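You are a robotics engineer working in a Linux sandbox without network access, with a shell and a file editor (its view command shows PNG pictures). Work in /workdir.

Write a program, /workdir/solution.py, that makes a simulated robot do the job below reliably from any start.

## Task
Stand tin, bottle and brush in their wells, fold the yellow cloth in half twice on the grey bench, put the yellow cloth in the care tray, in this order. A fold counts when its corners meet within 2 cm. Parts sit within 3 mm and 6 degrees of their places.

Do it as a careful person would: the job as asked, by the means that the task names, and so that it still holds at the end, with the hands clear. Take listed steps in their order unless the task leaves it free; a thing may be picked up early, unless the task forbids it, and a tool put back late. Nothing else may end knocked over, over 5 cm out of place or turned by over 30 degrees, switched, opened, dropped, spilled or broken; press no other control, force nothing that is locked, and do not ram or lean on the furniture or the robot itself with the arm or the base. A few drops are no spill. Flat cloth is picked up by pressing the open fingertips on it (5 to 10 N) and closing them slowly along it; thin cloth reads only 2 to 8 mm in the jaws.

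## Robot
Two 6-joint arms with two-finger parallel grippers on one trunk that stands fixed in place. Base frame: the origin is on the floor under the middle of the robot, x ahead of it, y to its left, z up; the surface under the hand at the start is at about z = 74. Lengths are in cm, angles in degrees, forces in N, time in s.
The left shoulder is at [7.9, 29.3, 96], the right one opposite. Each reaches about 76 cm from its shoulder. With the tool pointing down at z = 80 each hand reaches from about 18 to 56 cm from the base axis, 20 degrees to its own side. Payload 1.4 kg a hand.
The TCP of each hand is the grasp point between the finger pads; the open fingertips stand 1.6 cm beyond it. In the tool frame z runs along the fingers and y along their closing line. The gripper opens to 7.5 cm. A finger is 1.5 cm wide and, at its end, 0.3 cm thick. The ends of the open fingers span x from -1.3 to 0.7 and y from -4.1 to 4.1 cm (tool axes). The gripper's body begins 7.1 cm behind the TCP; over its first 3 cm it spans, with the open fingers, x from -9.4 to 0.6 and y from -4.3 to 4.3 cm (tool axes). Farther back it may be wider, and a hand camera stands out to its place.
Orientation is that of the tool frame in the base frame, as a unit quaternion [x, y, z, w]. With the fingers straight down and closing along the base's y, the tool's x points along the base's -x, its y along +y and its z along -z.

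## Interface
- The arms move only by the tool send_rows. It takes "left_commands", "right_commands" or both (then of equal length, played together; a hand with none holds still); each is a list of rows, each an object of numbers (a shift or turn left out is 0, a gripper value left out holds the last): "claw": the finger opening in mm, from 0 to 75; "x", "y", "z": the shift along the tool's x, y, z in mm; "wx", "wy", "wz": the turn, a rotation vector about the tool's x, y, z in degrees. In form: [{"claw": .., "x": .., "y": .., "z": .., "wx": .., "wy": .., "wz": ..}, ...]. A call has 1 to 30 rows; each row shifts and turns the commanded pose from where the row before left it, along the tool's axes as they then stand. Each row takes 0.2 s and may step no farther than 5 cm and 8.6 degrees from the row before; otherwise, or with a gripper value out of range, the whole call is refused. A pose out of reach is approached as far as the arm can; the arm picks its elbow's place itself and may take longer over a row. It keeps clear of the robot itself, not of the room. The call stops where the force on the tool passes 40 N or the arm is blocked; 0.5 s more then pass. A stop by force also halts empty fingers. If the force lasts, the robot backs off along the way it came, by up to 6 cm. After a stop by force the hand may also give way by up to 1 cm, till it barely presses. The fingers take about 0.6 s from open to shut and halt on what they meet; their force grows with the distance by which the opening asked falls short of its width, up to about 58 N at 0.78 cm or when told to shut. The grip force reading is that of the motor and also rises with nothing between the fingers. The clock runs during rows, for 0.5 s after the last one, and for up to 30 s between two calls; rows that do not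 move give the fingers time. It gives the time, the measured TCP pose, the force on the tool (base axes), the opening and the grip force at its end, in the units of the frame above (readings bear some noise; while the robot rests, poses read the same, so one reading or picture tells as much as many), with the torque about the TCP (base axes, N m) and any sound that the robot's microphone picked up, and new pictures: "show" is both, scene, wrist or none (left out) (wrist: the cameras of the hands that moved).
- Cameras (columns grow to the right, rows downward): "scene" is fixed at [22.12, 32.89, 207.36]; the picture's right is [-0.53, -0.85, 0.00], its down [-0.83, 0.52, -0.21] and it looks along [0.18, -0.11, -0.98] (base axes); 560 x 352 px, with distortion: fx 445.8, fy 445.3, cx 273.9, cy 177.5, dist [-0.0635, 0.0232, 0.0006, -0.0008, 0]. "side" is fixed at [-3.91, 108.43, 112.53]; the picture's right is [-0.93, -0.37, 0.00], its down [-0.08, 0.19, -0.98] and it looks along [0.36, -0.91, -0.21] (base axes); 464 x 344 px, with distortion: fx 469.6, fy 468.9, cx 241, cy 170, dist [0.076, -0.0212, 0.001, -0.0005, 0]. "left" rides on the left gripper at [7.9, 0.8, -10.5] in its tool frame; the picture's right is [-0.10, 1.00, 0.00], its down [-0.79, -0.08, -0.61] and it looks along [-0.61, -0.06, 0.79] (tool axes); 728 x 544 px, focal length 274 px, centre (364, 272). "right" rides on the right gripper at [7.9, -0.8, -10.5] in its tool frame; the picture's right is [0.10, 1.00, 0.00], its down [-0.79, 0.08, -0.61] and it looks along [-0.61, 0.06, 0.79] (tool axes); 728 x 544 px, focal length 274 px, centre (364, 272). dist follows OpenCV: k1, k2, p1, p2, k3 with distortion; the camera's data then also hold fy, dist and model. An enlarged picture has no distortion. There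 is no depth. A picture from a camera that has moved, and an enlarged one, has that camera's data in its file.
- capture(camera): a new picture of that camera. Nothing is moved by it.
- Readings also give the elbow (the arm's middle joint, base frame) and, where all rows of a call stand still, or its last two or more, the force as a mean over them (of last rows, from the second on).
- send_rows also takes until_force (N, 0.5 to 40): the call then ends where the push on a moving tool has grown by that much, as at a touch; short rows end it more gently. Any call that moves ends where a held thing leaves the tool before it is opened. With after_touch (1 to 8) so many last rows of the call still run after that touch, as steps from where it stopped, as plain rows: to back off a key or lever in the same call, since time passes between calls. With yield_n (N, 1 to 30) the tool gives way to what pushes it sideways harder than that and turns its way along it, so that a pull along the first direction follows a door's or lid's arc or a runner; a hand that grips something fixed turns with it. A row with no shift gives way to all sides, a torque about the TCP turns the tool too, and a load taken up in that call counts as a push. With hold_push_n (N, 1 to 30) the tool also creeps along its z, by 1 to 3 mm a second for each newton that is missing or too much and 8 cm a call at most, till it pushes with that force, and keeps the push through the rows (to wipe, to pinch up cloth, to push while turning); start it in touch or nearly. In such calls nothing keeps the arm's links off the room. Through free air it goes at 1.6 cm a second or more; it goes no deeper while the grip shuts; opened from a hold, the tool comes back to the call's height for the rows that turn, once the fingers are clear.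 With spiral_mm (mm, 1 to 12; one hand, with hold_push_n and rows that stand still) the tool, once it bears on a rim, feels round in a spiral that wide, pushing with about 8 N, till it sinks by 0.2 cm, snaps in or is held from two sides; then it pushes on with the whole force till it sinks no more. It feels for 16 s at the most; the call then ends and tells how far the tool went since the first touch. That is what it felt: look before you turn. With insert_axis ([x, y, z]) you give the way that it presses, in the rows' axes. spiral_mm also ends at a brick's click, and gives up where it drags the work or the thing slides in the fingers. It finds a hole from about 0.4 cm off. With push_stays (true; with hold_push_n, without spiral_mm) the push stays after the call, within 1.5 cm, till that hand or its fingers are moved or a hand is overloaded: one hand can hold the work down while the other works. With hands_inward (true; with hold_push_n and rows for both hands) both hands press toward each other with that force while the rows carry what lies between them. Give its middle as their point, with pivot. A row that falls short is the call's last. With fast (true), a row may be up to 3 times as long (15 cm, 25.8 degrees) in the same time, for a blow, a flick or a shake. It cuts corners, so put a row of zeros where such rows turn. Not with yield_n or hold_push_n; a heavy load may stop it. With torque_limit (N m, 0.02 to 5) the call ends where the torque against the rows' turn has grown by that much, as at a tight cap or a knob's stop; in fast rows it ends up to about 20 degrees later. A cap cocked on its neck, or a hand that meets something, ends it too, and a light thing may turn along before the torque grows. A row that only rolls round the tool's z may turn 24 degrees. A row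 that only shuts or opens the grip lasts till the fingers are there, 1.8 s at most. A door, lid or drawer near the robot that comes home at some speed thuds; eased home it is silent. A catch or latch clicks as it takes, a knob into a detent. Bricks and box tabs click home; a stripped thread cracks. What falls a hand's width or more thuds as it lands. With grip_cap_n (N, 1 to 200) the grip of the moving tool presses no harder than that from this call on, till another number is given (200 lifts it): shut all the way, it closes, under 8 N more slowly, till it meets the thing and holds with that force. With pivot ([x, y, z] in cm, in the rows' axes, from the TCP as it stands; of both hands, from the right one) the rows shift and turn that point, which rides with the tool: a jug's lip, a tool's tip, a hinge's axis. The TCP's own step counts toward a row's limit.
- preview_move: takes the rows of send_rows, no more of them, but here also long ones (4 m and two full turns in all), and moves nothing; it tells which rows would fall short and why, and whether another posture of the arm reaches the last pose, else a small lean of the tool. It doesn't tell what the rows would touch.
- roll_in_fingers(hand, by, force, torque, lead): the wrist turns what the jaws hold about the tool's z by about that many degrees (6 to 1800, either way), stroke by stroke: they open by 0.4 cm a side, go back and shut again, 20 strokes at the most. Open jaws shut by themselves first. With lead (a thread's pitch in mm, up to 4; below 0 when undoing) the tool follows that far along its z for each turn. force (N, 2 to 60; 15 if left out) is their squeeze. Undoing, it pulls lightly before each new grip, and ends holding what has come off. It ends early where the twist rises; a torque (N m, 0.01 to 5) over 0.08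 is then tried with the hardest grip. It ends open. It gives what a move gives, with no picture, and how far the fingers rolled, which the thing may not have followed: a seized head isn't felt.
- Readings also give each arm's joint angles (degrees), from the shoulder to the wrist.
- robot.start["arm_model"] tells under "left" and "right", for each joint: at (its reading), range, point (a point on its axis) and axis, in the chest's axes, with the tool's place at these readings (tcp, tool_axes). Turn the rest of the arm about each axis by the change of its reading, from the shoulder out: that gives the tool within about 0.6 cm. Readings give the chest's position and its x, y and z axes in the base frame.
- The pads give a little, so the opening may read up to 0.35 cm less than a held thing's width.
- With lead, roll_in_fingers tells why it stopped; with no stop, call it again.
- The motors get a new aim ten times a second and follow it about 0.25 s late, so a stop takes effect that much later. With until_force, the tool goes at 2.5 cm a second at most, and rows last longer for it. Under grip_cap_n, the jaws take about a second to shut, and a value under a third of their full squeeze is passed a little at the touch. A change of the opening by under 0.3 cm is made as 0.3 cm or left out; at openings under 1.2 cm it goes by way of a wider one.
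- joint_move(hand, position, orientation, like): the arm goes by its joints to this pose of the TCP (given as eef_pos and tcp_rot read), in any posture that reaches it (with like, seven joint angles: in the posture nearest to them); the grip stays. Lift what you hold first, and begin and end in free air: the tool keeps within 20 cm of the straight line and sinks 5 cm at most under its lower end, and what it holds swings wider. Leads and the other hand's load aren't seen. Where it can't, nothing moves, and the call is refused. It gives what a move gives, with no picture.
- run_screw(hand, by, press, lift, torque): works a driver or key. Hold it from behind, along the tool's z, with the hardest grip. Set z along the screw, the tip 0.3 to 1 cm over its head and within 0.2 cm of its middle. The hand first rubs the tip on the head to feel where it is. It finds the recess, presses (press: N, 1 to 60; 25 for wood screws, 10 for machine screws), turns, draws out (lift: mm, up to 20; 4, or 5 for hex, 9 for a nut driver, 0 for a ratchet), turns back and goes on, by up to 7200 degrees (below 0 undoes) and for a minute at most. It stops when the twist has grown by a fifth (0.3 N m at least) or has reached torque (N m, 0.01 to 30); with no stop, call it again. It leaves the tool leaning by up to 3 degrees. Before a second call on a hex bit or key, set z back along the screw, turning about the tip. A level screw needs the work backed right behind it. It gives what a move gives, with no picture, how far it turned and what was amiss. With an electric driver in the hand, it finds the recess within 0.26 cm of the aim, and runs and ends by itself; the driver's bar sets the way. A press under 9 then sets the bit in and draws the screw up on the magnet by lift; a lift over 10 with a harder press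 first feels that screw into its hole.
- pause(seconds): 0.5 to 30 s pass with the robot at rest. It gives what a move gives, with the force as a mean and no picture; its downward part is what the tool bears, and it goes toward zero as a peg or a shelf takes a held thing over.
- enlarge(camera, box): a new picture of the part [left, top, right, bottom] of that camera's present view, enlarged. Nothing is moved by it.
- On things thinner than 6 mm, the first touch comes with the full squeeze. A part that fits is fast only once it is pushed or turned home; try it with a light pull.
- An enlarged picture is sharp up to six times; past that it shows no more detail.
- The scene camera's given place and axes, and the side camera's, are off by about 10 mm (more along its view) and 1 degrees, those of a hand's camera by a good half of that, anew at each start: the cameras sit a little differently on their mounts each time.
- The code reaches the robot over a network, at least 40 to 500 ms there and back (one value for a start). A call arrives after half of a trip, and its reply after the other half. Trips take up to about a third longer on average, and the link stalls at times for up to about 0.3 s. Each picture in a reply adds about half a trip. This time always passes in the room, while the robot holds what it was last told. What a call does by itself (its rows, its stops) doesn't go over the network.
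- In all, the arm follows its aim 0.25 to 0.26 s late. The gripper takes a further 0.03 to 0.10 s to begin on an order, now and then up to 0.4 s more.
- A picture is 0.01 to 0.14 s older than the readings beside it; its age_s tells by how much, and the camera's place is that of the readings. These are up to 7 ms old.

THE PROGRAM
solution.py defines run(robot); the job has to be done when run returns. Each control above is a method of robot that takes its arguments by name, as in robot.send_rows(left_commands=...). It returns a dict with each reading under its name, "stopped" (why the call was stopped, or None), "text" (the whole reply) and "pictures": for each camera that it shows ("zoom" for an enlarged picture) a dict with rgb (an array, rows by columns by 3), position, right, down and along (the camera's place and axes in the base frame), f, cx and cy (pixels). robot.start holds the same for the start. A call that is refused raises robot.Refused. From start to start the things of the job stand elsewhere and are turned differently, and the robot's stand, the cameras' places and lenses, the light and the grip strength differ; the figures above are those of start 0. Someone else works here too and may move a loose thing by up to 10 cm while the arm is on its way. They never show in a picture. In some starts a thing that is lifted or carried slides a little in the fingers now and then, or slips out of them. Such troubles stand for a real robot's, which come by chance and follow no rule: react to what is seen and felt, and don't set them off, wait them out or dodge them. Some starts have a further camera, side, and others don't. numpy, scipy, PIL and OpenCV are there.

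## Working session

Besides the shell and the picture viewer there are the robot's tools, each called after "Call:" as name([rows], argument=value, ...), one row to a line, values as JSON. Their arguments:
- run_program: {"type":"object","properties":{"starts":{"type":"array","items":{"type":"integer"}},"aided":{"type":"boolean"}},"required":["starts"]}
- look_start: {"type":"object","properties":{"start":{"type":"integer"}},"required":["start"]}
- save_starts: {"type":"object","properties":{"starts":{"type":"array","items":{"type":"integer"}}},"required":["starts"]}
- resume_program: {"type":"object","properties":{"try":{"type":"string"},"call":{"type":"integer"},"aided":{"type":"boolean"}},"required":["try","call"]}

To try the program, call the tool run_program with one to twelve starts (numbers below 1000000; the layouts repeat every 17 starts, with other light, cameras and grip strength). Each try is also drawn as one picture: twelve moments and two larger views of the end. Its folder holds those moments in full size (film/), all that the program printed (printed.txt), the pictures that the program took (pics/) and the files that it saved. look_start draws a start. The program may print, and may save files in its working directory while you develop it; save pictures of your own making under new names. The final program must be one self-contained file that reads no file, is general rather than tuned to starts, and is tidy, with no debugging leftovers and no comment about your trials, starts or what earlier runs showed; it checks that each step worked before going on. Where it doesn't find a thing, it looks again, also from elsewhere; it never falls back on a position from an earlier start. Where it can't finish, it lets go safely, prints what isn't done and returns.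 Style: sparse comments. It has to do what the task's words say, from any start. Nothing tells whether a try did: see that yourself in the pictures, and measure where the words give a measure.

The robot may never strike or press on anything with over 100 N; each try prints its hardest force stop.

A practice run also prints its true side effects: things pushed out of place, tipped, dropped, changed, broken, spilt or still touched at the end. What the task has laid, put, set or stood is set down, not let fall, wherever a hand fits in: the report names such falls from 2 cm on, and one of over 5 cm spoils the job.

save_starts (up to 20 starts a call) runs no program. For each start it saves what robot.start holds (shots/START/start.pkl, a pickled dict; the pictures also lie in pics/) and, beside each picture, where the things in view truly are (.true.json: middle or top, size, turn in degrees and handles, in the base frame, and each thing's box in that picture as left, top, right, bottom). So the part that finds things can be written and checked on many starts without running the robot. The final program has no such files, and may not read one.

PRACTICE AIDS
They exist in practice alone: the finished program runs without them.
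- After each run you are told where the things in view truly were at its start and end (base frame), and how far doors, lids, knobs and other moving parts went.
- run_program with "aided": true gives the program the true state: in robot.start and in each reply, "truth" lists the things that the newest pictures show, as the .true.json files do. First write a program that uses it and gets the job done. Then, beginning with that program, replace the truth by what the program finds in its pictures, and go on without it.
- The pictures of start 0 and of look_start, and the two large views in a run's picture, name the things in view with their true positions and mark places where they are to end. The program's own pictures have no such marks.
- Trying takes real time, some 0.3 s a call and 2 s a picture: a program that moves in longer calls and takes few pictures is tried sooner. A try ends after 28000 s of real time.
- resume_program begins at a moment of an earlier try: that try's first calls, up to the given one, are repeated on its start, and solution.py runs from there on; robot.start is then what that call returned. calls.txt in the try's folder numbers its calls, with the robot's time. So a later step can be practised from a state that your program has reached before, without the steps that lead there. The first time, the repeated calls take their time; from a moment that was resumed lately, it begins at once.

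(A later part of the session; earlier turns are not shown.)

```bash
cd /workdir; cat src/i_folding.py
```

```text
# ---------------------------------------------------------------- handling the cloth

AHEAD, LEFT = np.eye(3)[:2]
CLOTH_HELD = 0.09


class Press:
    """Hands that bear on the bench with a steady force."""

    def __init__(self, rig, poses, force):
        self.rig, self.poses, self.force = rig, dict(poses), force
        rig.move({arm: [shifted(pose, 1.3 * UP)] for arm, pose in poses.items()})
        rig.settle(list(poses), 0.15, 0.5, 3)
        rig.move({arm: [shifted(pose, 0.2 * UP)] for arm, pose in poses.items()}, step=0.5, rest=2)
        self.aims = {arm: arm.aim for arm in poses}
        for _ in range(7):
            if all(abs(force - arm.force[2]) < 1.3 for arm in poses):
                break
            self.adjust(0.0)
            rig.play({arm: [aim] * 3 for arm, aim in self.aims.items()})

    def adjust(self, gain):
        """Corrects the force, and takes out a share of what the fingertips trail behind."""
        for arm, pose in self.poses.items():
            down = np.clip((self.force - arm.force[2]) / 14, -0.3, 0.35)
            # A leaning hand would skid forward as it is pressed down.
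            back = -1.6 * down * (arm.force[2] > 2.0) * pose[:3, 2]
            aside = (back + gain * (tip_of(pose) - tip_of(arm.pose))) * [1, 1, 0]
            self.aims[arm] = shifted(self.aims[arm], aside - down * UP)

    def glide(self, shifts, shares, openings=None):
        aims = {arm: [shifted(self.aims[arm], share * shift) for share in shares] for arm, shift in shifts.items()}
        for arm, shift in shifts.items():
            self.aims[arm], self.poses[arm] = aims[arm][-1], shifted(self.poses[arm], shares[-1] * shift)
        self.rig.play(aims, None if openings is None else dict.fromkeys(aims, openings))

    def follow(self, paths):
        aims = {}
        for arm, path in paths.items():
            lead = self.aims[arm] @ inverse(arm.as_read(self.poses[arm]))
            aims[arm] = [lead @ arm.as_read(pose) for pose in path + path[-1:]]
            self.aims[arm], self.poses[arm] = aims[arm][-1], path[-1]
        self.rig.play(aims)

    def anchor(self):
        self.poses = {arm: tip_pose(tip_of(arm.pose), pose[:3, :3]) for arm, pose in self.poses.items()}

    def shut(self, inward, lead=0.0):
        """Closes the fingers slowly: the inner ones stay, and the outer ones sweep in, led against their friction."""
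        self.anchor()
        self.aims = {arm: shifted(self.aims[arm], lead * way) for arm, way in inward.items()}
        openings = np.arange(max(arm.opening for arm in inward) - 0.35, 1.25, -0.35)
        for first in range(0, len(openings), 5):
            part = list(openings[first:first + 5])
            self.adjust(0.7)
            self.glide({arm: 0.175 * (way - abs(self.poses[arm][2, 1]) * UP) for arm, way in inward.items()},
                       range(1, len(part) + 1), openings=part)
        self.adjust(0.7)
        self.rig.play({arm: [aim] * 4 for arm, aim in self.aims.items()}, dict.fromkeys(inward, [0]), grip_cap_n=200)

    def rise(self, height):
        self.anchor()
        for arm, pose in self.poses.items():
            arm.goal = arm.as_read(pose)
        self.rig.move({arm: [shifted(pose, height * UP)] for arm, pose in self.poses.items()}, step=0.8)


def hover(rig, poses, height, opening):
    """Brings empty hands above these poses."""
    for arm, pose in poses.items():
        change = change_of(arm.pose[:3, 3], pose @ inverse(arm.pose))
        if norm(change[3:5]) > 12 or norm(change[:3]) > 50:
            if tip_of(arm.pose)[2] < BENCH + 7:
                rig.move({arm: [raised(arm, arm.pose, 9)]})
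            rig.jump(arm, raised(arm, pose, max(height, 14)))
    rig.move({arm: [raised(arm, pose, height)] for arm, pose in poses.items()}, opening=opening)


def look_at(rig, arm, points, yaw=0.0, lowest=14):
    """Looks down on these points from as close by as shows them all."""
    middle, ahead = on_bench(np.mean(points, 0)), np.r_[heading(yaw), 0]
    inward = unit(on_bench(arm.foot) - middle)
    for height, lean, short, back in itertools.product(range(lowest, 30, 3), range(0, 31, 10), (0, 4, 8, 12), range(0, 21, 2)):
        pose = tip_pose(middle + height * UP - back * ahead + short * inward, pointing(yaw, lean))
        right, down, along = apply(inverse(pose @ arm.camera_on_tool), points).T
        if (np.abs(right) < 1.25 * along).all() and (np.abs(down + 0.35 * along) < 0.6 * along).all() and arm.reaches(pose):
            hover(rig, {arm: pose}, height, 0)
            return rig.look(arm)
    raise Unfinished("the %s hand cannot look at the cloth" % arm.name)


def see_sheet(rig, arm, middle, length, width, within=3.0, ahead=0.0):
    """Finds the cloth near a place from above, as a sheet of about this size."""
    for spare in (3, 5, 9):
        corners = np.mgrid[-1:2:2, -1:2:2, 0:1].reshape(3, -1).T * [width / 2 + spare, length / 2 + spare, 0]
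        for outline in cloth_patches(look_at(rig, arm, apply(flat(*middle[:2], ahead), corners), ahead), 0.4)[:1]:
            sheet = Sheet(outline, ahead)
            if sheet.measures(length, width, within):
                return sheet
            middle = sheet.middle
    raise Unfinished("the cloth was not seen lying as it should")


def find_edge(rig, guess, outward, doubt, yaw):
    """A point on the bench's edge near a guess, seen by the left hand from afar and then from close by."""
    along = np.cross(UP, outward)
    for turned, height in ((0, 14), (15, 20), (-15, 17)):
        edge = bench_edge(look_at(rig, rig.left, [guess - doubt * outward, guess + doubt * outward], yaw + turned, height),
                          guess - 14 * along, guess + 14 * along, doubt)
        if edge:
            point = edge[0]
            close = bench_edge(look_at(rig, rig.left, [np.maximum(point, (26, 0, 0))], yaw, 5), point - 10 * along, point + 10 * along, 3.5)
            return (close or edge)[0]
    raise Unfinished("the bench's edge was not found")


def find_cloth(rig, ahead=0.0):
    """The open cloth, from the scene camera or else from the left hand."""
    for arm in rig.arms:
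        park(rig, arm)
    for attempt in range(3):
        if attempt < 2:
            view = rig.overview(on_bench([48, 22]), 42 + 15 * attempt)
        else:
            view = look_at(rig, rig.left, [on_bench([20, 22]), on_bench([70, 22])])
        for outline in cloth_patches(view):
            sheet = Sheet(outline, ahead)
            if sheet.length > 20 and sheet.measures(sheet.width, sheet.length, 6):
                return sheet
    raise Unfinished("the cloth was not found lying open")


def pressing_path(arm, points, angles):
    """Poses with the fingertips at these points, turned by these angles, that lean least to be in reach."""
    yaw = arm.toward(points.mean(0)) - angles.mean()
    for lean, turned in itertools.product(range(10, 41, 5), (0, -15, 15)):
        poses = [tip_pose(point, pointing(yaw + turned + angle, lean)) for point, angle in zip(points, angles)]
        if all(arm.reaches(pose, 0.6) for pose in (poses[0], poses[len(poses) // 2], poses[-1])):
            return poses
    return None


def steer_cloth(rig, sheet, middle, angle):
    """Turns the open cloth and slides it toward this middle, between two fingertips that keep it taut."""
    shares = np.linspace(0, 1, 4 * int(max(abs(angle) / 11, norm(middle - sheet.middle) / 3) + 1) + 1)
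    # While the cloth lies askew, its corners need more room.
    askew = np.abs(np.sin(2 * np.radians(bearing(sheet.far) + shares * angle)))
    middles = middle + askew[:, None] * np.array([1.5, 3.5, 0])
    middles += (sheet.middle - middles[0]) * (1 - shares[:, None]) ** 1.5
    for radius, apart, spoke in itertools.product((13, 10), (180, 160, 140), (70, 60, 80, 50, 90, 40, 100)):
        paths = {}
        for arm, first in zip(rig.arms, (spoke + 90 - apart / 2, spoke + 90 + apart / 2)):
            spokes = np.c_[heading(first + (shares - 0.5) * angle).T, 0 * shares]
            paths[arm] = pressing_path(arm, middles + (radius + TAUT * shares[:, None]) * spokes, shares * angle)
        if all(paths.values()):
            break
    else:
        raise Unfinished("the cloth lies out of reach")
    poses = {arm: path[0] for arm, path in paths.items()}
    hover(rig, poses, 3, 0)
    press = Press(rig, poses, PUSH)
    for first in range(1, len(shares) + 1, 4):
        press.adjust(0.5)
        press.follow({arm: (path[first:first + 4] + path[-1:] * 3)[:4] for arm, path in paths.items()})
    press.rise(6)


TAUT, PUSH = 0.5, 4


def square_cloth(rig, middle, angle):
    """Turns the open cloth by about this angle, so that it lies square to the robot around this middle."""
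    for attempt in range(6):
        sheet = find_cloth(rig, -angle)
        angle = -bearing(sheet.far)
        if abs(angle) < 5 + attempt and norm(sheet.middle - middle) < 3 + attempt / 2:
            break
        step = angle / np.ceil(abs(angle) / STEP + 0.01)
        steer_cloth(rig, sheet, middle, step)
        angle -= step
    return sheet


STEP = 56


def scoop_pose(arm, edge, inward, yaw, depth, thickness, leans):
    """One fingertip on the bench just outside an edge of the cloth, and the other this deep on the cloth."""
    middle = on_bench(edge, thickness / 2) + (depth - 0.7) / 2 * inward
    tilt = turn(np.degrees(thickness / (depth + 0.7)) * np.cross(inward, UP))
    for margin, lean in itertools.product((1.0, 0.4), leans):
        pose = tip_pose(middle, tilt @ pointing(yaw, lean))
        if all(arm.reaches(shifted(pose, ahead * inward + height * UP), margin) for ahead in (0, 2) for height in (-0.5, 4)):
            return pose
    raise Unfinished("the cloth is out of the %s arm's reach" % arm.name)


def let_cloth_go(rig, inward, opening=4.0):
    """Opens the outer fingers, which lays the held edge out flat, and lifts the hands."""
    openings = [1.3] + list(np.arange(1.8, opening + 0.1, 0.5))
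    widths = openings + openings[-1:] * 3
    rig.play({arm: [shifted(arm.aim, -width / 2 * way) for width in widths] for arm, way in inward.items()},
             dict.fromkeys(inward, openings))
    paths = {}
    for arm, way in inward.items():
        pose = shifted(arm.as_true(arm.goal, arm.errors), -opening / 2 * way)
        arm.goal, paths[arm] = arm.as_read(pose), [raised(arm, shifted(pose, -1.5 * way), 8)]
    rig.move(paths, step=1.0)


# ---------------------------------------------------------------- the first fold

CORNER_INSET, CORNER_DEPTH, HEM, ASIDE, STRETCH = 2.3, 3.7, {"left": 3.6, "right": 3.4}, 0.0, 0.3
EXTRA, LOW = 0.0, 3.0


def take_corners(rig, corners):
    """Pinches up the cloth's near corners with hands that face each other. Returns their poses, or None."""
    def scoops():
        across = unit(corners[rig.left] - corners[rig.right])
        inward = np.cross(across, UP)
        return inward, {arm: scoop_pose(arm, corner - arm.side * CORNER_INSET * across, inward, bearing(-arm.side * across),
                                        CORNER_DEPTH, 0.12, (10, 15, 20, 25, 30, 35, 5, 0)) for arm, corner in corners.items()}

    inward, poses = scoops()
    hover(rig, poses, 5, CORNER_DEPTH + 0.7)
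    for arm in rig.arms:
        outward = unit(arm.side * np.cross(UP, inward) - inward)
        corners[arm] = cloth_corner(rig.look(arm), corners[arm], outward, 5)
        if corners[arm] is None:
            return None
    inward, poses = scoops()
    press = Press(rig, poses, 7)
    press.shut(dict.fromkeys(rig.arms, inward))
    press.rise(4)
    if min(arm.opening for arm in rig.arms) > CLOTH_HELD:
        return press.poses
    rig.move({arm: [shifted(pose, 1.2 * UP)] for arm, pose in press.poses.items()})
    let_cloth_go(rig, dict.fromkeys(rig.arms, inward))
    return None


def lay_in_two(rig, poses, place, size):
    """Lets the cloth hang, lays its lower half from this place on, and brings the held half back over it."""
    line = tip_of(poses[rig.left]) - tip_of(poses[rig.right])
    span, drop = norm(line[:2]), size - 3.0
    rotations = {arm: turn([0, 0, 90 - bearing(line)]) @ pose[:3, :3] for arm, pose in poses.items()}

    def follow(points, way, path, **options):
        rig.move({arm: [carried(arm, rotations[arm], points[arm] + out * way + height * UP) for out, height in path]
                  for arm in rig.arms}, **options)

    points = {arm: place + arm.side * span / 2 * LEFT for arm in rig.arms}
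    rig.move({arm: [raised(arm, shifted(pose, 5 * AHEAD), 15)] for arm, pose in poses.items()}, step=1.5, rest=0)
    follow(points, AHEAD, [(6, 26), (0, drop + 2.5)], step=1.5, rest=6)
    follow(points, AHEAD, [(2, drop - 0.2), (6.5, drop - 3), (17.5 + EXTRA, drop - 13.5 - EXTRA)], step=1.2, rest=0)
    corners = {arm: place + arm.side * size / 2 * LEFT for arm in rig.arms}
    way, seen = AHEAD, set()
    for stop, radius in (((10 + EXTRA, 10.5 - EXTRA / 2), 7), ((5, 6.8), 3)):
        follow(points, way, [stop], step=1.0)
        for arm in rig.arms:
            corner = cloth_corner(rig.look(arm), corners[arm], unit(arm.side * LEFT - AHEAD), radius if arm in seen else 7)
            if corner is not None:
                corners[arm] = corner
                seen.add(arm)
        across, middle = unit(corners[rig.left] - corners[rig.right]), sum(corners.values()) / 2
        way = np.cross(across, UP)
        points = {arm: middle + (arm.side * (span + STRETCH) / 2 + ASIDE) * across + HEM[arm.name] * way for arm in rig.arms}
    if len(seen) < 2 or min(arm.opening for arm in rig.arms) < CLOTH_HELD:
        follow(points, AHEAD, [(15, 11), (drop - 5, 4), (drop - 2.5, 1.8)], step=1.2)
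        let_cloth_go(rig, dict.fromkeys(rig.arms, -AHEAD))
        return None
    follow(points, way, [(2.5, max(4.3, LOW + 1.7)), (0.5, LOW + 0.6), (0, LOW)], step=1.0)
    rig.settle(rig.arms, 0.15, 1.0, 2)
    let_cloth_go(rig, dict.fromkeys(rig.arms, way))
    return middle + size / 4 * way


def fold_once(rig, place):
    """Folds the open cloth so that its edges meet at this place. Returns the strip."""
    for attempt in range(4):
        sheet = square_cloth(rig, place + 15 * AHEAD, 0 if attempt else 90)
        size = max(sheet.length, sheet.width)
        poses = take_corners(rig, dict(zip(rig.arms, sheet.corners)))
        middle = None if poses is None else lay_in_two(rig, poses, place, size)
        if middle is not None:
            park(rig, rig.right)
            return see_sheet(rig, rig.left, middle, size, size / 2)
    raise Unfinished("the cloth could not be folded once")


# ---------------------------------------------------------------- the second fold

END_INSET, END_DEPTH, END_HEM, END_ASIDE, DRAG_HEIGHT = 4.5, 4.2, 2.8, -0.6, 7.0


def take_edge(rig, arm, corner, along, inward, inset, depth, thickness, force, facing=1):
    """Pinches up all layers of an edge, this far along it from a corner. Returns whether they are held."""
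    def scoop():
        return scoop_pose(arm, corner + inset * along, inward, bearing(facing * along), depth, thickness, range(0, 41, 5))

    hover(rig, {arm: scoop()}, 4, depth + 0.7)
    rig.settle([arm], 0.2, 0.7, 2)
    view = rig.look(arm)
    seen = cloth_corner(view, corner, -unit(inward + along), 3, 0.3)
    corner = corner if seen is None else seen
    point = corner + inset * along
    side = fit_side(cloth_outline(view, 0.3), point - 4 * along, point + 4 * along, 2)
    if side:
        corner = corner + crossing(side, (point, inward)) - point
    elif seen is None:
        return False
    press = Press(rig, {arm: scoop()}, force)
    press.shut({arm: inward}, LEAD)
    press.rise(3)
    if arm.opening < CLOTH_HELD:
        let_cloth_go(rig, {arm: inward})
        return False
    return True


def carry_end(rig, point, way, path, **options):
    """Takes the strip's held end through places that lie so far along a way from a point, and so high."""
    rotation = pointing(bearing(way) + 90)
    rig.move({rig.left: [carried(rig.left, rotation, point + out * way + height * UP) for out, height in path]}, **options)
    if rig.left.opening < CLOTH_HELD:
        raise Unfinished("the cloth slipped out of the left hand")


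def turn_strip_over(rig, strip, edge, corner):
    """Hangs the strip beside the bench and draws it back over the edge, until its free end is at this corner."""
    way, drop = -LEFT, strip.length - END_DEPTH + 0.5
    end = corner + END_INSET * AHEAD + (END_HEM + drop - 4) * way
    # The strip trails askew behind a hand that holds it off its middle.
    brink = crossing((end, way - (strip.width / 2 - END_INSET) / 44 * AHEAD), (edge, AHEAD))
    carry_end(rig, brink, way, [(-3, drop - 6), (-4, drop + 3), (-10, drop + 3), (-10, 12)], step=2.0, rest=2)
    carry_end(rig, brink, way, [(0, 8), (12, DRAG_HEIGHT), (26, DRAG_HEIGHT)], step=1.5, rest=0)
    carry_end(rig, end, way, [(0, DRAG_HEIGHT)], step=1.5, rest=2)


def find_free_end(rig, corner):
    """Brings the held end back toward the free end. Returns that end's near corner and the way from it, or None."""
    way = -LEFT
    for stop, radius in (((15, 11.5), 10), ((8, 9.5), 5), ((4, 6.3), 3)):
        along = np.cross(UP, way)
        carry_end(rig, corner + END_INSET * along + END_HEM * way, way, [stop], step=1.2)
        view = rig.look(rig.left)
        seen = cloth_corner(view, corner, -unit(way + along), radius, 0.3)
        if seen is not None:
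            corner = seen
            side = fit_side(cloth_outline(view, 0.3), corner + 0.5 * along, corner + 14 * along, 2.5)
            way = np.cross(side[1], UP) if side and radius > 3 else way
    return None if seen is None else (corner, way)


def lay_in_four(rig, strip, edge, place):
    """Lays the held end of the strip on its free end, near this place. Returns the stack's middle and the way to its crease."""
    arm = rig.left
    for attempt in range(3):
        carry_end(rig, on_bench(tip_of(arm.pose)), -LEFT, [(0, 7)], step=1.2, rest=0)
        turn_strip_over(rig, strip, edge, place)
        free_end = find_free_end(rig, place)
        if free_end:
            break
    else:
        raise Unfinished("the strip's free end would not lie flat")
    corner, way = free_end
    along = np.cross(UP, way)
    carry_end(rig, corner + (END_INSET + END_ASIDE) * along + END_HEM * way, way, [(2.2, 4.5), (0.5, 2.9), (0, 2.1)], step=1.0)
    rig.settle([arm], 0.15, 1.0, 2)
    let_cloth_go(rig, {arm: way}, 4.5)
    return corner + strip.width / 2 * (way + along), way


def fold_again(rig, strip, place):
    """Folds the strip so that the cloth's corners meet near this place. Returns the stack."""
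    edge = find_edge(rig, on_bench([strip.middle[0], 52]), LEFT, 14, 0)
    for attempt in range(4):
        if take_edge(rig, rig.left, strip.corners[0], strip.far, strip.right, END_INSET, END_DEPTH, 0.35, 12):
            middle, way = lay_in_four(rig, strip, edge, place)
            return see_sheet(rig, rig.left, middle, strip.width, strip.width, ahead=bearing(way) + 90)
        strip = see_sheet(rig, rig.left, strip.middle, strip.length, strip.width)
    raise Unfinished("the strip's end could not be picked up")


# ---------------------------------------------------------------- laying the cloth in the tray

CREASE_DEPTH, TOW_HEIGHT = 3.4, 5.0
THICK, LEAD = 0.2, 1.0


PINCH, TIP_DEPTH, CURVE = "tip", 4.5, 10


def take_tip(rig, arm, stack):
    """Pinches up the corner of the stack in which its creases meet. Returns whether it is held."""
    corner, inward = stack.corners[2], -unit(stack.right + stack.far)

    def scoop():
        return scoop_pose(arm, corner, inward, bearing(inward) - 90, TIP_DEPTH, THICK, range(0, 41, 5))

    hover(rig, {arm: scoop()}, 4, TIP_DEPTH + 0.7)
    rig.settle([arm], 0.2, 0.7, 2)
    corner = cloth_corner(rig.look(arm), corner, -inward, 3.5, 0.3)
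    if corner is None:
        return False
    press = Press(rig, {arm: scoop()}, 9)
    press.shut({arm: inward}, 0.7 * LEAD)
    press.rise(2.5)
    if arm.opening < CLOTH_HELD:
        let_cloth_go(rig, {arm: inward})
        return False
    return True


def lay_in_tray(rig, stack):
    """Tows the stack by its folded corner over the tray's rim, and lays it down in the bay."""
    arm = rig.right
    park(rig, rig.left)
    for attempt in range(3):
        stack = see_sheet(rig, arm, stack.middle, stack.length, stack.width, ahead=bearing(stack.far))
        if (take_tip(rig, arm, stack) if PINCH == "tip" else
                take_edge(rig, arm, stack.corners[2], -stack.far, -stack.right, 2.0, CREASE_DEPTH, THICK, 9)):
            break
    else:
        raise Unfinished("the folded cloth could not be picked up")
    change = flat(*apply(rig.tray, np.r_[CLOTH_BAY, 0])[:2], bearing(rig.tray[:3, 0])) @ inverse(flat(*stack.middle[:2], bearing(stack.far)))
    start, rotation = on_bench(tip_of(arm.pose)), change[:3, :3] @ pointing(bearing(arm.pose[:3, 1]) - 90, 10)
    way = unit(rig.tray[:3, 0] - rig.tray[:3, 1])
    end = apply(change, start) + 0.5 * way + TRAY_FLOOR * UP
    last = turn([0, 0, CURVE]) @ way
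    rig.move({arm: [raised(arm, shifted(arm.pose, 0.5 * way), 4.5)]}, step=1.0, rest=0)
    path = [(13, TOW_HEIGHT), (4, 4.2), (1.5, 3.2), (0, 1.8)]
    if TOW_HEIGHT > 14:
        rig.move({arm: [carried(arm, rotation, start - back * way + height * UP) for back, height in ((3, 11), (12, 20), (13, 24))]}, step=1.2, rest=0)
        path, last = [(17, 24), (17, 19), (15.5, 16), (8, 10)] + path[1:], way
    rig.move({arm: [carried(arm, rotation, end - back * last + height * UP) for back, height in path]}, step=1.2)
    rig.settle([arm], 0.2, 1.0, 2)
    rig.grip([arm], [1.5, 2.5, 3, 3])
    rig.move({arm: [raised(arm, shifted(arm.pose, 0.5 * way), 14)]}, step=1.2)


def is_in_tray(rig):
    middle = apply(rig.tray, np.r_[CLOTH_BAY, 0])
    view = look_at(rig, rig.right, apply(flat(*middle[:2]), np.mgrid[-11:12:22, -11:12:22, 0:1].reshape(3, -1).T))
    tray = tray_in(rig, view)
    outline = apply(inverse(rig.tray if tray is None else tray), cloth_outline(view, 1.2))
    return len(outline) > 100 and (np.abs(outline[:, :2] - CLOTH_BAY) < 11).all()


def folding_corner(rig):
    """The near right corner of the free part of the bench, between the robot and the tray."""
    near = find_edge(rig, on_bench([27, 22]), -AHEAD, 12, -70)[0]
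    rim = apply(rig.tray, rectangle(TRAY_HALF, 2)[0] @ np.eye(3)[:2])[:, 1].max()
    return on_bench([max(near + 5, 30), max(rim + 4, -3)])
```

```bash
cd /workdir; cat dev/dbg.py dev/w1.py dev/k2.py dev/k3.py dev/ksum.sh dev/states.sh dev/build.sh; cat src/j_job.py
```

```text
# ---- development aids
import pickle as _pk, time as _time, warnings as _w
_w.simplefilter('ignore')
np.set_printoptions(precision=2, suppress=True, linewidth=220)
_T0 = _time.time()
def LOG(*a):
    with open('dbg.txt', 'a') as f: f.write(' '.join(map(str, a)) + '\n')
class Spy:
    def __init__(s, robot):
        s.r = robot; s.start = robot.start; s.Refused = robot.Refused; s.n = 0; s.truth = {t['name']: t for t in robot.start.get('truth', [])}; s.clock = 0
    def __getattr__(s, name):
        def call(**kw):
            t = _time.time(); r = getattr(s.r, name)(**kw); s.n += 1; s.last = r
            for x in r.get('truth', []): s.truth[x['name']] = x
            rows = max([len(v) for k, v in kw.items() if k.endswith('commands')] + [0])
            if rows and not r.get('stopped') and r['clock'] - s.clock < 0.2 * rows + 0.4: LOG('SHORT', [l[:200] for l in r['text'].split('\n') if 'row' in l])
            s.clock = r.get('clock', s.clock)
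            hs = [h for h in ('left', 'right') if h + '_commands' in kw or kw.get('hand') == h]
            LOG('  #%d %s t=%.1f real=%.1f' % (s.n, name, s.clock, _time.time() - t), {k: (len(v) if k.endswith('commands') else v) for k, v in kw.items() if k not in ('position', 'orientation', 'like')},
                *['%s p=%s F=%s T=%s w=%.2f g=%.0f' % (h[0], r[h + '_eef_pos'], r[h + '_ft_force'], r[h + '_ft_torque'], r[h + '_grip_width'], r[h + '_gripper_force']) for h in hs], r.get('stopped') or '')
            return r
        return call
_add = Arm.add_sighting
def _add2(self, read, camera, fit, guess, pivot):
    e = self.as_true(read, self.errors) @ self.camera_on_tool
    tcp = self.as_true(read, self.errors)[:3, 3]
    LOG('sighting', self.name, len(self.sightings), 'hits', fit.hits, 'share %.2f' % fit.share, 'predicted miss', change_of(tcp, camera @ inverse(e)))
    _add(self, read, camera, fit, guess, pivot)
Arm.add_sighting = _add2
def TW(rig):
    if not hasattr(rig, 'TW'):
        O = np.array(rig.robot.truth['care tray']['top']) + [0, -7.2, -0.6]
        rig.TW = rig.tray @ inverse(flat(O[0], O[1]))
    return rig.TW
def true_corners(rig):
    return apply(TW(rig), rig.robot.truth['yellow cloth']['own_corners'])
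def zoom(rig, cam, P, half):
    P = apply(inverse(TW(rig)), P)
    if cam not in rig.robot.start['pictures']: return
    p = rig.robot.start['pictures'][cam]; q = np.array([p['right'], p['down'], p['along']]) @ (np.array(P) - p['position'])
    u = q[:2] / q[2] * p['f'] + [p['cx'], p['cy']]; H, W = p['rgb'].shape[:2]; a = half * p['f'] / q[2]; c = a * H / W
    u = np.clip(u, [a, c], [W - a, H - c])
    return rig.robot.enlarge(camera=cam, box=[int(u[0] - a), int(u[1] - c), int(u[0] + a), int(u[1] + c)])
def tips(arm):
    return apply(arm.pose, [[0.1, s * (arm.opening / 2 + 0.15), 1.6] for s in (-1, 1)])
def setup(robot, arms='rl'):
    robot = Spy(robot); rig = Rig(robot)
    locate_tray(rig)
    if robot.truth: TW(rig)
    park(rig, rig.left)
    for arm in (rig.right, rig.left):
        if arm.name[0] in arms: survey(rig, arm)
        if arm is rig.right: park(rig, arm)
    return rig
def guarded(f):
    def run(robot):
        import traceback
        try: f(robot)
        except Unfinished as why: LOG('UNFINISHED', why)
        except Exception: LOG('UNFINISHED crash', traceback.format_exc())
    return run
def save_state(rig, name, **extra):
    import zlib, base64
    d = dict(arms=[dict(a.__dict__) for a in rig.arms], rig={k: v for k, v in rig.__dict__.items() if k not in ('robot', 'arms', 'left', 'right', 'overhead')}, extra=extra, truth=rig.robot.truth,
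             overhead=(dict(rig.overhead[0], rgb=np.zeros_like(rig.overhead[0]['rgb'])), rig.overhead[1]), cams={c: dict(p, rgb=np.zeros_like(p['rgb'])) for c, p in rig.robot.start['pictures'].items()})
    open(name + '.state', 'w').write(base64.b64encode(zlib.compress(_pk.dumps(d))).decode())
    LOG('STATE', name, 'call', rig.robot.n, 'clock', rig.robot.clock, 'at', rig.left.read[:3, 3])
def load_state(robot):
    import zlib, base64
    now = np.r_[robot.start['left_eef_pos'], robot.start['right_eef_pos']]
    d = min((_pk.loads(zlib.decompress(base64.b64decode(s))) for s in STATES), key=lambda d: norm(np.r_[d['arms'][0]['read'][:3, 3], d['arms'][1]['read'][:3, 3]] - now))
    rig = Rig.__new__(Rig); rig.__dict__.update(d['rig']); rig.robot = Spy(robot); rig.robot.start = dict(robot.start, pictures=d['cams']); rig.overhead = d['overhead']
    rig.robot.truth = {**d['truth'], **rig.robot.truth}
    rig.arms = rig.left, rig.right = Arm.__new__(Arm), Arm.__new__(Arm)
    for a, v in zip(rig.arms, d['arms']): a.__dict__.update(v)
    LOG('resumed, off by', np.r_[rig.left.read[:3, 3], rig.right.read[:3, 3]] - now)
    rig.note(robot.start)
    return rig, d['extra']
NAMES = dict(tin='green wax tin', bottle='leather cream bottle', brush='wooden polishing brush')
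SHOTS = []; RIG = []
def true_part(rig, p):
    t = rig.robot.truth[NAMES[p.name]]; c = apply(TW(rig), t['centre'])
    return flat(c[0], c[1], t['yaw'] + 90 + bearing(TW(rig)[:3, 0]), c[2] - p.height / 2), t.get('tilt')
def true_tray(rig):
    t = rig.robot.truth['care tray']; return TW(rig) @ flat(*t['top'][:2], t['yaw'] + 90) @ flat(0, -7.2, 0, 0)
_look = Rig.look
def _look2(rig, arm):
    view = _look(rig, arm); T = TW(rig)
    SHOTS.append(dict(n=rig.robot.n, tag=arm.name, cam=view.pose, tool=arm.pose, read=arm.read, opening=arm.opening, tray=rig.tray, TW=T, truth=dict(rig.robot.truth)))
    _pk.dump(SHOTS, open('shots.pkl', 'wb')); return view
Rig.look = _look2
def traced(name, show=lambda *a: ''):
    f = globals()[name]
    def g(*a, **k):
        r = f(*a, **k); LOG(name.upper(), show(r, *a)); return r
    globals()[name] = g
def _err(rig, p, pose):
    g, tilt = true_part(rig, p); return None if pose is None else (pose[:3, 3] - g[:3, 3]).round(2)
def _well(r, rig, view, p, pose, parts):
    g, tilt = true_part(rig, p); tr = (inverse(true_tray(rig) @ p.seat) @ g)[:3, 3]
    if r is None: return '%s MISSING tray true %s tilt %s' % (p.name, tr, tilt)
    m = inverse(r @ p.seat) @ pose; return '%s seen %s tilt %.1f true %s tilt %s err %s seated %s' % (p.name, m[:3, 3], np.degrees(np.arccos(m[2, 2])), tr, tilt, m[:3, 3] - tr, is_seated(p, pose, r))
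traced('tray_behind', _well)
_sh = Part.seen_held
def _sh2(p, view, tool, held):
    r = _sh(p, view, tool, held)
    if r is None: LOG('HELD MISSING', p.name)
    elif norm((r - held)[:3, 3]) > 0.5: LOG('SLID', p.name, (r - held)[:3, 3])
    return r
Part.seen_held = _sh2
traced('put_back', lambda r, rig, p, *a: p.name)
traced('spot', lambda r, rig, v, p, *a: '%s %s' % (p.name, _err(rig, p, r)))
traced('pick_up', lambda r, rig, p, *a: '%s %s w %.2f' % (p.name, None if r is None else _err(rig, p, rig.right.pose @ r), rig.right.opening))
traced('carry', lambda r, rig, p, *a: '%s %s' % (p.name, r))
traced('lower_into_well', lambda r, rig, p, *a: '%s %s' % (p.name, r[1]))
KEYS = [(28.5, 45.5), (37, 31), (38.0, 37.8), (37, 33), (37.5, 35.1), (38, 27), (34, 36), (37, 25), (33, 30), (34.3, 29.8), (38, 41), (40, 28), (24.7, 28.8), (33, 44), (32, 34), (34, 38), (42, 27)]
def layout(robot):
    c = np.array([t for t in robot.start['truth'] if t['name'] == 'yellow cloth'][0]['own_corners'][0][:2])
    return int(np.argmin(np.linalg.norm(np.array(KEYS) - c, axis=1)))
RIG = []
def r1(a): return np.round(np.asarray(a, float), 1).ravel().tolist()
def TC(shot=None):
    rig = RIG[0]; C = true_corners(rig)
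    if shot: zoom(rig, shot if shot in rig.robot.start['pictures'] else 'scene', C.mean(0) * [1, 1, 0] + [0, 0, max(C[:, 2].mean(), 77)], 18); C = true_corners(rig)
    if not hasattr(rig, 'o'): rig.o = np.argsort([(bearing(c - C.mean(0)) - 90) % 360 for c in C])
    return C[rig.o]
def rel(C, ref, way): return r1(np.array([(C - ref) @ way, (C - ref) @ np.cross(UP, way), C[..., 2] - BENCH]).T)
def wrapf(name, after=None, before=None):
    f = globals()[name]
    def g(*a, **k):
        b = before(*a) if before else None
        r = f(*a, **k)
        try:
            if after: LOG(name.upper(), after(r, b, *a))
        except Exception as e: LOG('wrapper', name, repr(e))
        return r
    globals()[name] = g
def mx(C): return 'max %.1f' % max(norm(a - b) for a in C for b in C)
def _cc(r, b, view, guess, *a):
    if r is None: return 'None'
    C = TC(); RIG[0].B = C[[3, 2]]; d = np.linalg.norm((C - r)[:, :2], axis=1); return [(int(i), r1((r - C[i])[:2]), r1(C[i, 2] - BENCH)) for i in np.argsort(d)[:2] if d[i] < 3]
wrapf('cloth_corner', _cc)
wrapf('find_edge', lambda r, b, rig, g, o, *a: r1((r - rig.tray[:3, 3] - [-24.5, 73.5, 0]) @ o))
wrapf('find_cloth', lambda r, b, rig, *a: (r1((r.middle - TC().mean(0))[:2]), r1([r.length, r.width, bearing(r.far)])))
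wrapf('take_corners', lambda r, b, rig, c: (r is not None, rig.left.opening, rig.right.opening, [rel(C, tip_of(a.pose), AHEAD) for a, C in zip(rig.arms, TC('side'))]))
def g1(C): return r1(C[0] - C[3]), r1(C[1] - C[2])
wrapf('lay_in_two', lambda r, b, rig, *a: (r is not None, g1(TC('side'))))
def sdir(C): return 'dir %.0f' % bearing(C[1] + C[2] - C[0] - C[3])
def peek(rig, arm):
    if PEEK: rig.robot.enlarge(camera=arm.name, box=[224, 90, 504, 300])
PEEK = True
HAND = 1
def order(): return ([0, 3], [1, 2]) if HAND > 0 else ([1, 2], [0, 3])
def stack(way, shot=None):
    C = TC(shot); h, f = order(); M = np.array([way, HAND * np.cross(UP, way), UP])
    return 'hT', r1(M @ (C[h[0]] - C[f[1]])), 'hB', r1(M @ (C[h[1]] - C[f[1]])), 'fT', r1(M @ (C[f[0]] - C[f[1]])), mx(C)
def _take(r, b, rig, arm, corner, along, inward, *a):
    peek(rig, arm); C = TC()
    if arm is rig.right: return r, arm.opening, stack(rig.way)
    return r, arm.opening, 'from tip', r1((C[order()[0]] - tip_of(arm.pose)) @ np.array([inward, along, UP]).T)
wrapf('take_edge', _take)

def _landed(r, b, rig, strip, edge, corner):
    C = TC('side'); return r1((C[2] - corner)[:2]), 'free', r1(np.array([-LEFT, AHEAD, UP]) @ (C[1] - C[2]))
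wrapf('turn_strip_over', _landed)
_ce = carry_end
def carry_end(rig, point, way, path, **o):
    _ce(rig, point, way, path, **o); C = TC()
    if path[-1] == (-10, 12): rig.hang = r1(C[1] - C[2]), r1(C[0] - C[3])
    if path[-1][0] == 26: LOG('HANG free', rig.hang[0], 'held', rig.hang[1], 'dragged', r1(C[1] - C[2]))
def _four(r, b, rig, *a):
    rig.way = r[1]; peek(rig, rig.left); return stack(r[1], 'side'), 'dir %.0f' % bearing(r[1])
wrapf('lay_in_four', _four)
def _sheet(r, b, rig, arm, middle, length, width, *a):
    if length < 25: return r1([r.length, r.width])
    C = TC(); right = unit((C[2] - C[3]) * [1, 1, 0]); far = np.cross(UP, right); u, w = (r.outline - C[3]) @ right, (r.outline - C[3]) @ far
    LOG('STRIP far', r1([np.median(w[(abs(u - a) < 1) & (w > 8)]) for a in (4, 15, 26)]), 'near', r1([np.median(w[(abs(u - a) < 1) & (w < 8)]) for a in (8, 15, 22)]), 'Bdrag', r1((C[[3, 2]] - rig.B)[:, 0]))
wrapf('see_sheet', _sheet)
wrapf('is_in_tray', lambda r, b, rig: (bool(r), stack(getattr(rig, 'final', -LEFT)), 'at', r1(apply(inverse(rig.tray), TC().mean(0)))))
_locate = locate_tray
def locate_tray(rig):
    _locate(rig); RIG.append(rig); TW(rig); TC(); rig.k = layout(rig.robot); rig.tray0 = true_tray(rig)
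    if 'VARY' in globals(): v = VARY(rig.k); globals().update(v); LOG('V', *['%s=%s' % i for i in v.items()])
def part_report(rig):
    out = []
    for p in make_parts():
        g, tilt = true_part(rig, p); m = inverse(true_tray(rig) @ p.seat) @ g
        out.append((p.name, r1(m[:3, 3]), tilt) + (() if p.round else (round(wrap(bearing(m[:3, 0]), 180)),)))
    return out, 'tray', r1((true_tray(rig) - rig.tray0)[:2, 3])
_run = run
def print(*a): LOG('PRINT', *a)
@guarded
def run(robot):
    robot = Spy(robot); _run(robot)
    rig = RIG[0]; zoom(rig, 'scene', rig.tray[:3, 3], 28); LOG('END', part_report(rig), stack(-LEFT))
_sc = steer_cloth
def steer_cloth(rig, sheet, middle, angle):
    a0 = bearing(np.subtract(*TC()[:2])); _sc(rig, sheet, middle, angle); C = TC('side')
    LOG('TURNED', round(angle), 'got', round(wrap(bearing(C[0] - C[1]) - a0)), r1([norm(C[k] - C[k - 1]) for k in range(4)]), r1((C.mean(0) - middle)[:2]))
_sq = square_cloth
def square_cloth(rig, *a):
    r = _sq(rig, *a); del rig.o; TC(); return r
_fa = fold_again
def fold_again(rig, strip, place):
    st = _fa(rig, strip, place); save_state(rig, 'four', stack=st.__dict__); return st
def _tip(r, b, rig, arm, *a):
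    peek(rig, arm); return r, arm.opening, stack(rig.way)
wrapf('take_tip', _tip)
_gr = Rig.grip
def _grip(rig, arms, openings, **o):
    if openings == [1.5, 2.5, 3, 3]: LOG('TOWED', stack(-LEFT, 'side')); peek(rig, rig.right)
    return _gr(rig, arms, openings, **o)
Rig.grip = _grip
def VARY(k):
    return dict(zip(('END_INSET', 'ASIDE'), {0: (6.5, -0.4), 1: (6.5, -0.4), 2: (6.5, -0.9), 3: (7.5, -0.4), 4: (7.5, -0.4), 6: (8.5, -0.4), 5: (8.5, -0.4), 7: (10, -0.4), 9: (4.5, -0.9), 12: (4.5, -0.9), 14: (4.5, -1.4), 16: (3.0, -0.9)}[k]))
PIN = IRON = 0; TOW_HEIGHT = 4.5; TRACE = []
def note(tag):
    C = TC(); TRACE.append('%s %s' % (tag, r1((C[1] - C[2])[[1, 0, 2]]))); return C
_fa0 = fold_again
def fold_again(rig, strip, place):
    note('fold')
    if IRON:
        for a in (5, 15, 25):
            P = scoop_pose(rig.left, strip.corners[3] + (a - 2.9) * strip.right - 0.7 * strip.far + 0.7 * strip.right, strip.right, bearing(strip.far), 4.6, 0.0, range(0, 41, 5))
            hover(rig, {rig.left: shifted(P, 0.15 * UP)}, 3, 5.0); Press(rig, {rig.left: shifted(P, 0.15 * UP)}, 14).rise(4)
        note('iron'); TC('side'); strip = see_sheet(rig, rig.left, strip.middle, strip.length, strip.width)
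    save_state(rig, 'strip', strip=strip.__dict__, place=place)
    return _fa0(rig, strip, place)
_P = Press.__init__; _S = Press.shut; _R = Press.rise
def _init(s, rig, poses, force):
    s.two = force == 12 and list(poses) == [rig.left]
    if s.two and PIN:
        arm = rig.right; spot = rig.strip.corners[1] - 5 * rig.strip.right + 4.5 * rig.strip.far
        Q = carried(arm, pointing(arm.toward(spot), 10), spot + 0.2 * UP); hover(rig, {arm: Q}, 3, 0); s.pin = Press(rig, {arm: Q}, 8)
    _P(s, rig, poses, force)
    if s.two: s.C = note('press')
def _shut(s, *a):
    _S(s, *a)
    if s.two: C = note('shut'); TRACE.append('moved T %s B %s' % (r1((C - s.C)[1, [1, 0]]), r1((C - s.C)[2, [1, 0]])))
def _rise(s, h):
    _R(s, h)
    if s.two:
        note('rise')
        if PIN: s.pin.rise(6); park(s.rig, s.rig.right)
Press.__init__, Press.shut, Press.rise = _init, _shut, _rise
_ce2 = carry_end
def carry_end(rig, point, way, path, **o):
    if path[-1] == (-10, 12):
        for k, p in enumerate(path): _ce2(rig, point, way, [p], **dict(o, rest=o['rest'] * (k == 3))); note('h%d' % k); k in (2,) and TC('side')
    elif path[-1][0] == 26:
        for k, p in enumerate(path): _ce2(rig, point, way, [p], **o); note('d%d' % k)
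        LOG('TRACE', ' | '.join(TRACE)); TRACE.clear()
    else: _ce2(rig, point, way, path, **o)
#!/bin/bash
for d in $(ls -d runs/$1_start* | sort -t t -k3 -n); do echo "== ${d#*start} $(grep '^V ' $d/dbg.txt)"; grep -E "^(${2:-LAY_IN_TWO|TRACE|LAY_IN_FOUR|IS_IN}|UNF|PRINT Not)|Error" $d/dbg.txt | sed -E 's/[][(),{}:]//g; s/ True//; s/LAY_IN_//; s/IS_IN_//; s/TRACE.*rise[^|]*\| h0[^|]*\| h1[^|]*\|//; s/\| d0[^|]*\| d1[^|]*//' | tr -d "'" | cut -c1-150; done
#!/bin/bash
# states.sh files... -> dev/states.py
echo "STATES = [" > dev/states.py; for f in "$@"; do echo "'$(cat $f)'," >> dev/states.py; done; echo "]" >> dev/states.py
#!/bin/bash
# usage: build.sh [extra dev file]
cd /workdir; cat src/*.py > solution.py
for f in "$@"; do cat $f >> solution.py; done
# ---------------------------------------------------------------- the job

STEPS = ["stand the tin in its well", "stand the bottle in its well", "stand the brush in its well",
         "fold the cloth once", "fold the cloth a second time", "put the cloth in the tray"]


def work(rig):
    """Does the steps in their order, and yields after each."""
    locate_tray(rig)
    park(rig, rig.left)
    survey(rig, rig.right)
    parts = make_parts()
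    for part in parts:
        stand_in_well(rig, part, parts)
        yield
    go_above(rig, rig.right, rig.right.pose)
    park(rig, rig.right)
    survey(rig, rig.left)
    corner = folding_corner(rig)
    strip = fold_once(rig, corner + 15 * LEFT)
    yield
    stack = fold_again(rig, strip, corner + 16.5 * LEFT)
    yield
    lay_in_tray(rig, stack)
    if not is_in_tray(rig):
        raise Unfinished("the cloth does not lie within the tray")
    yield


def withdraw(rig):
    """Sets down whatever a hand still holds, and takes the hands clear."""
    for arm in rig.arms:
        if arm.squeezing and arm.opening > CLOTH_HELD:
            point = on_bench(tip_of(arm.pose))
            point[1] = min(point[1], 30)
            height = tip_of(arm.pose)[2] - BENCH
            rig.move({arm: [carried(arm, arm.pose[:3, :3], point + z * UP) for z in (height, 1.2)]}, step=0.5, until_force=8)
            rig.grip([arm], [arm.opening + 1.5] * 4)
        if tip_of(arm.pose)[2] < BENCH + SAFE_HEIGHT:
            rig.move({arm: [raised(arm, arm.pose, SAFE_HEIGHT + 2)]}, step=1.2)
        park(rig, arm)


def run(robot):
    rig, done = Rig(robot), 0
    try:
        for _ in work(rig):
            done += 1
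    except (Unfinished, robot.Refused) as reason:
        print("Not done: %s (%s)." % (", ".join(STEPS[done:]), reason))
    else:
        print("All steps are done.")
    try:
        withdraw(rig)
    except (Unfinished, robot.Refused) as reason:
        print("The hands could not be taken clear (%s)." % reason)
```

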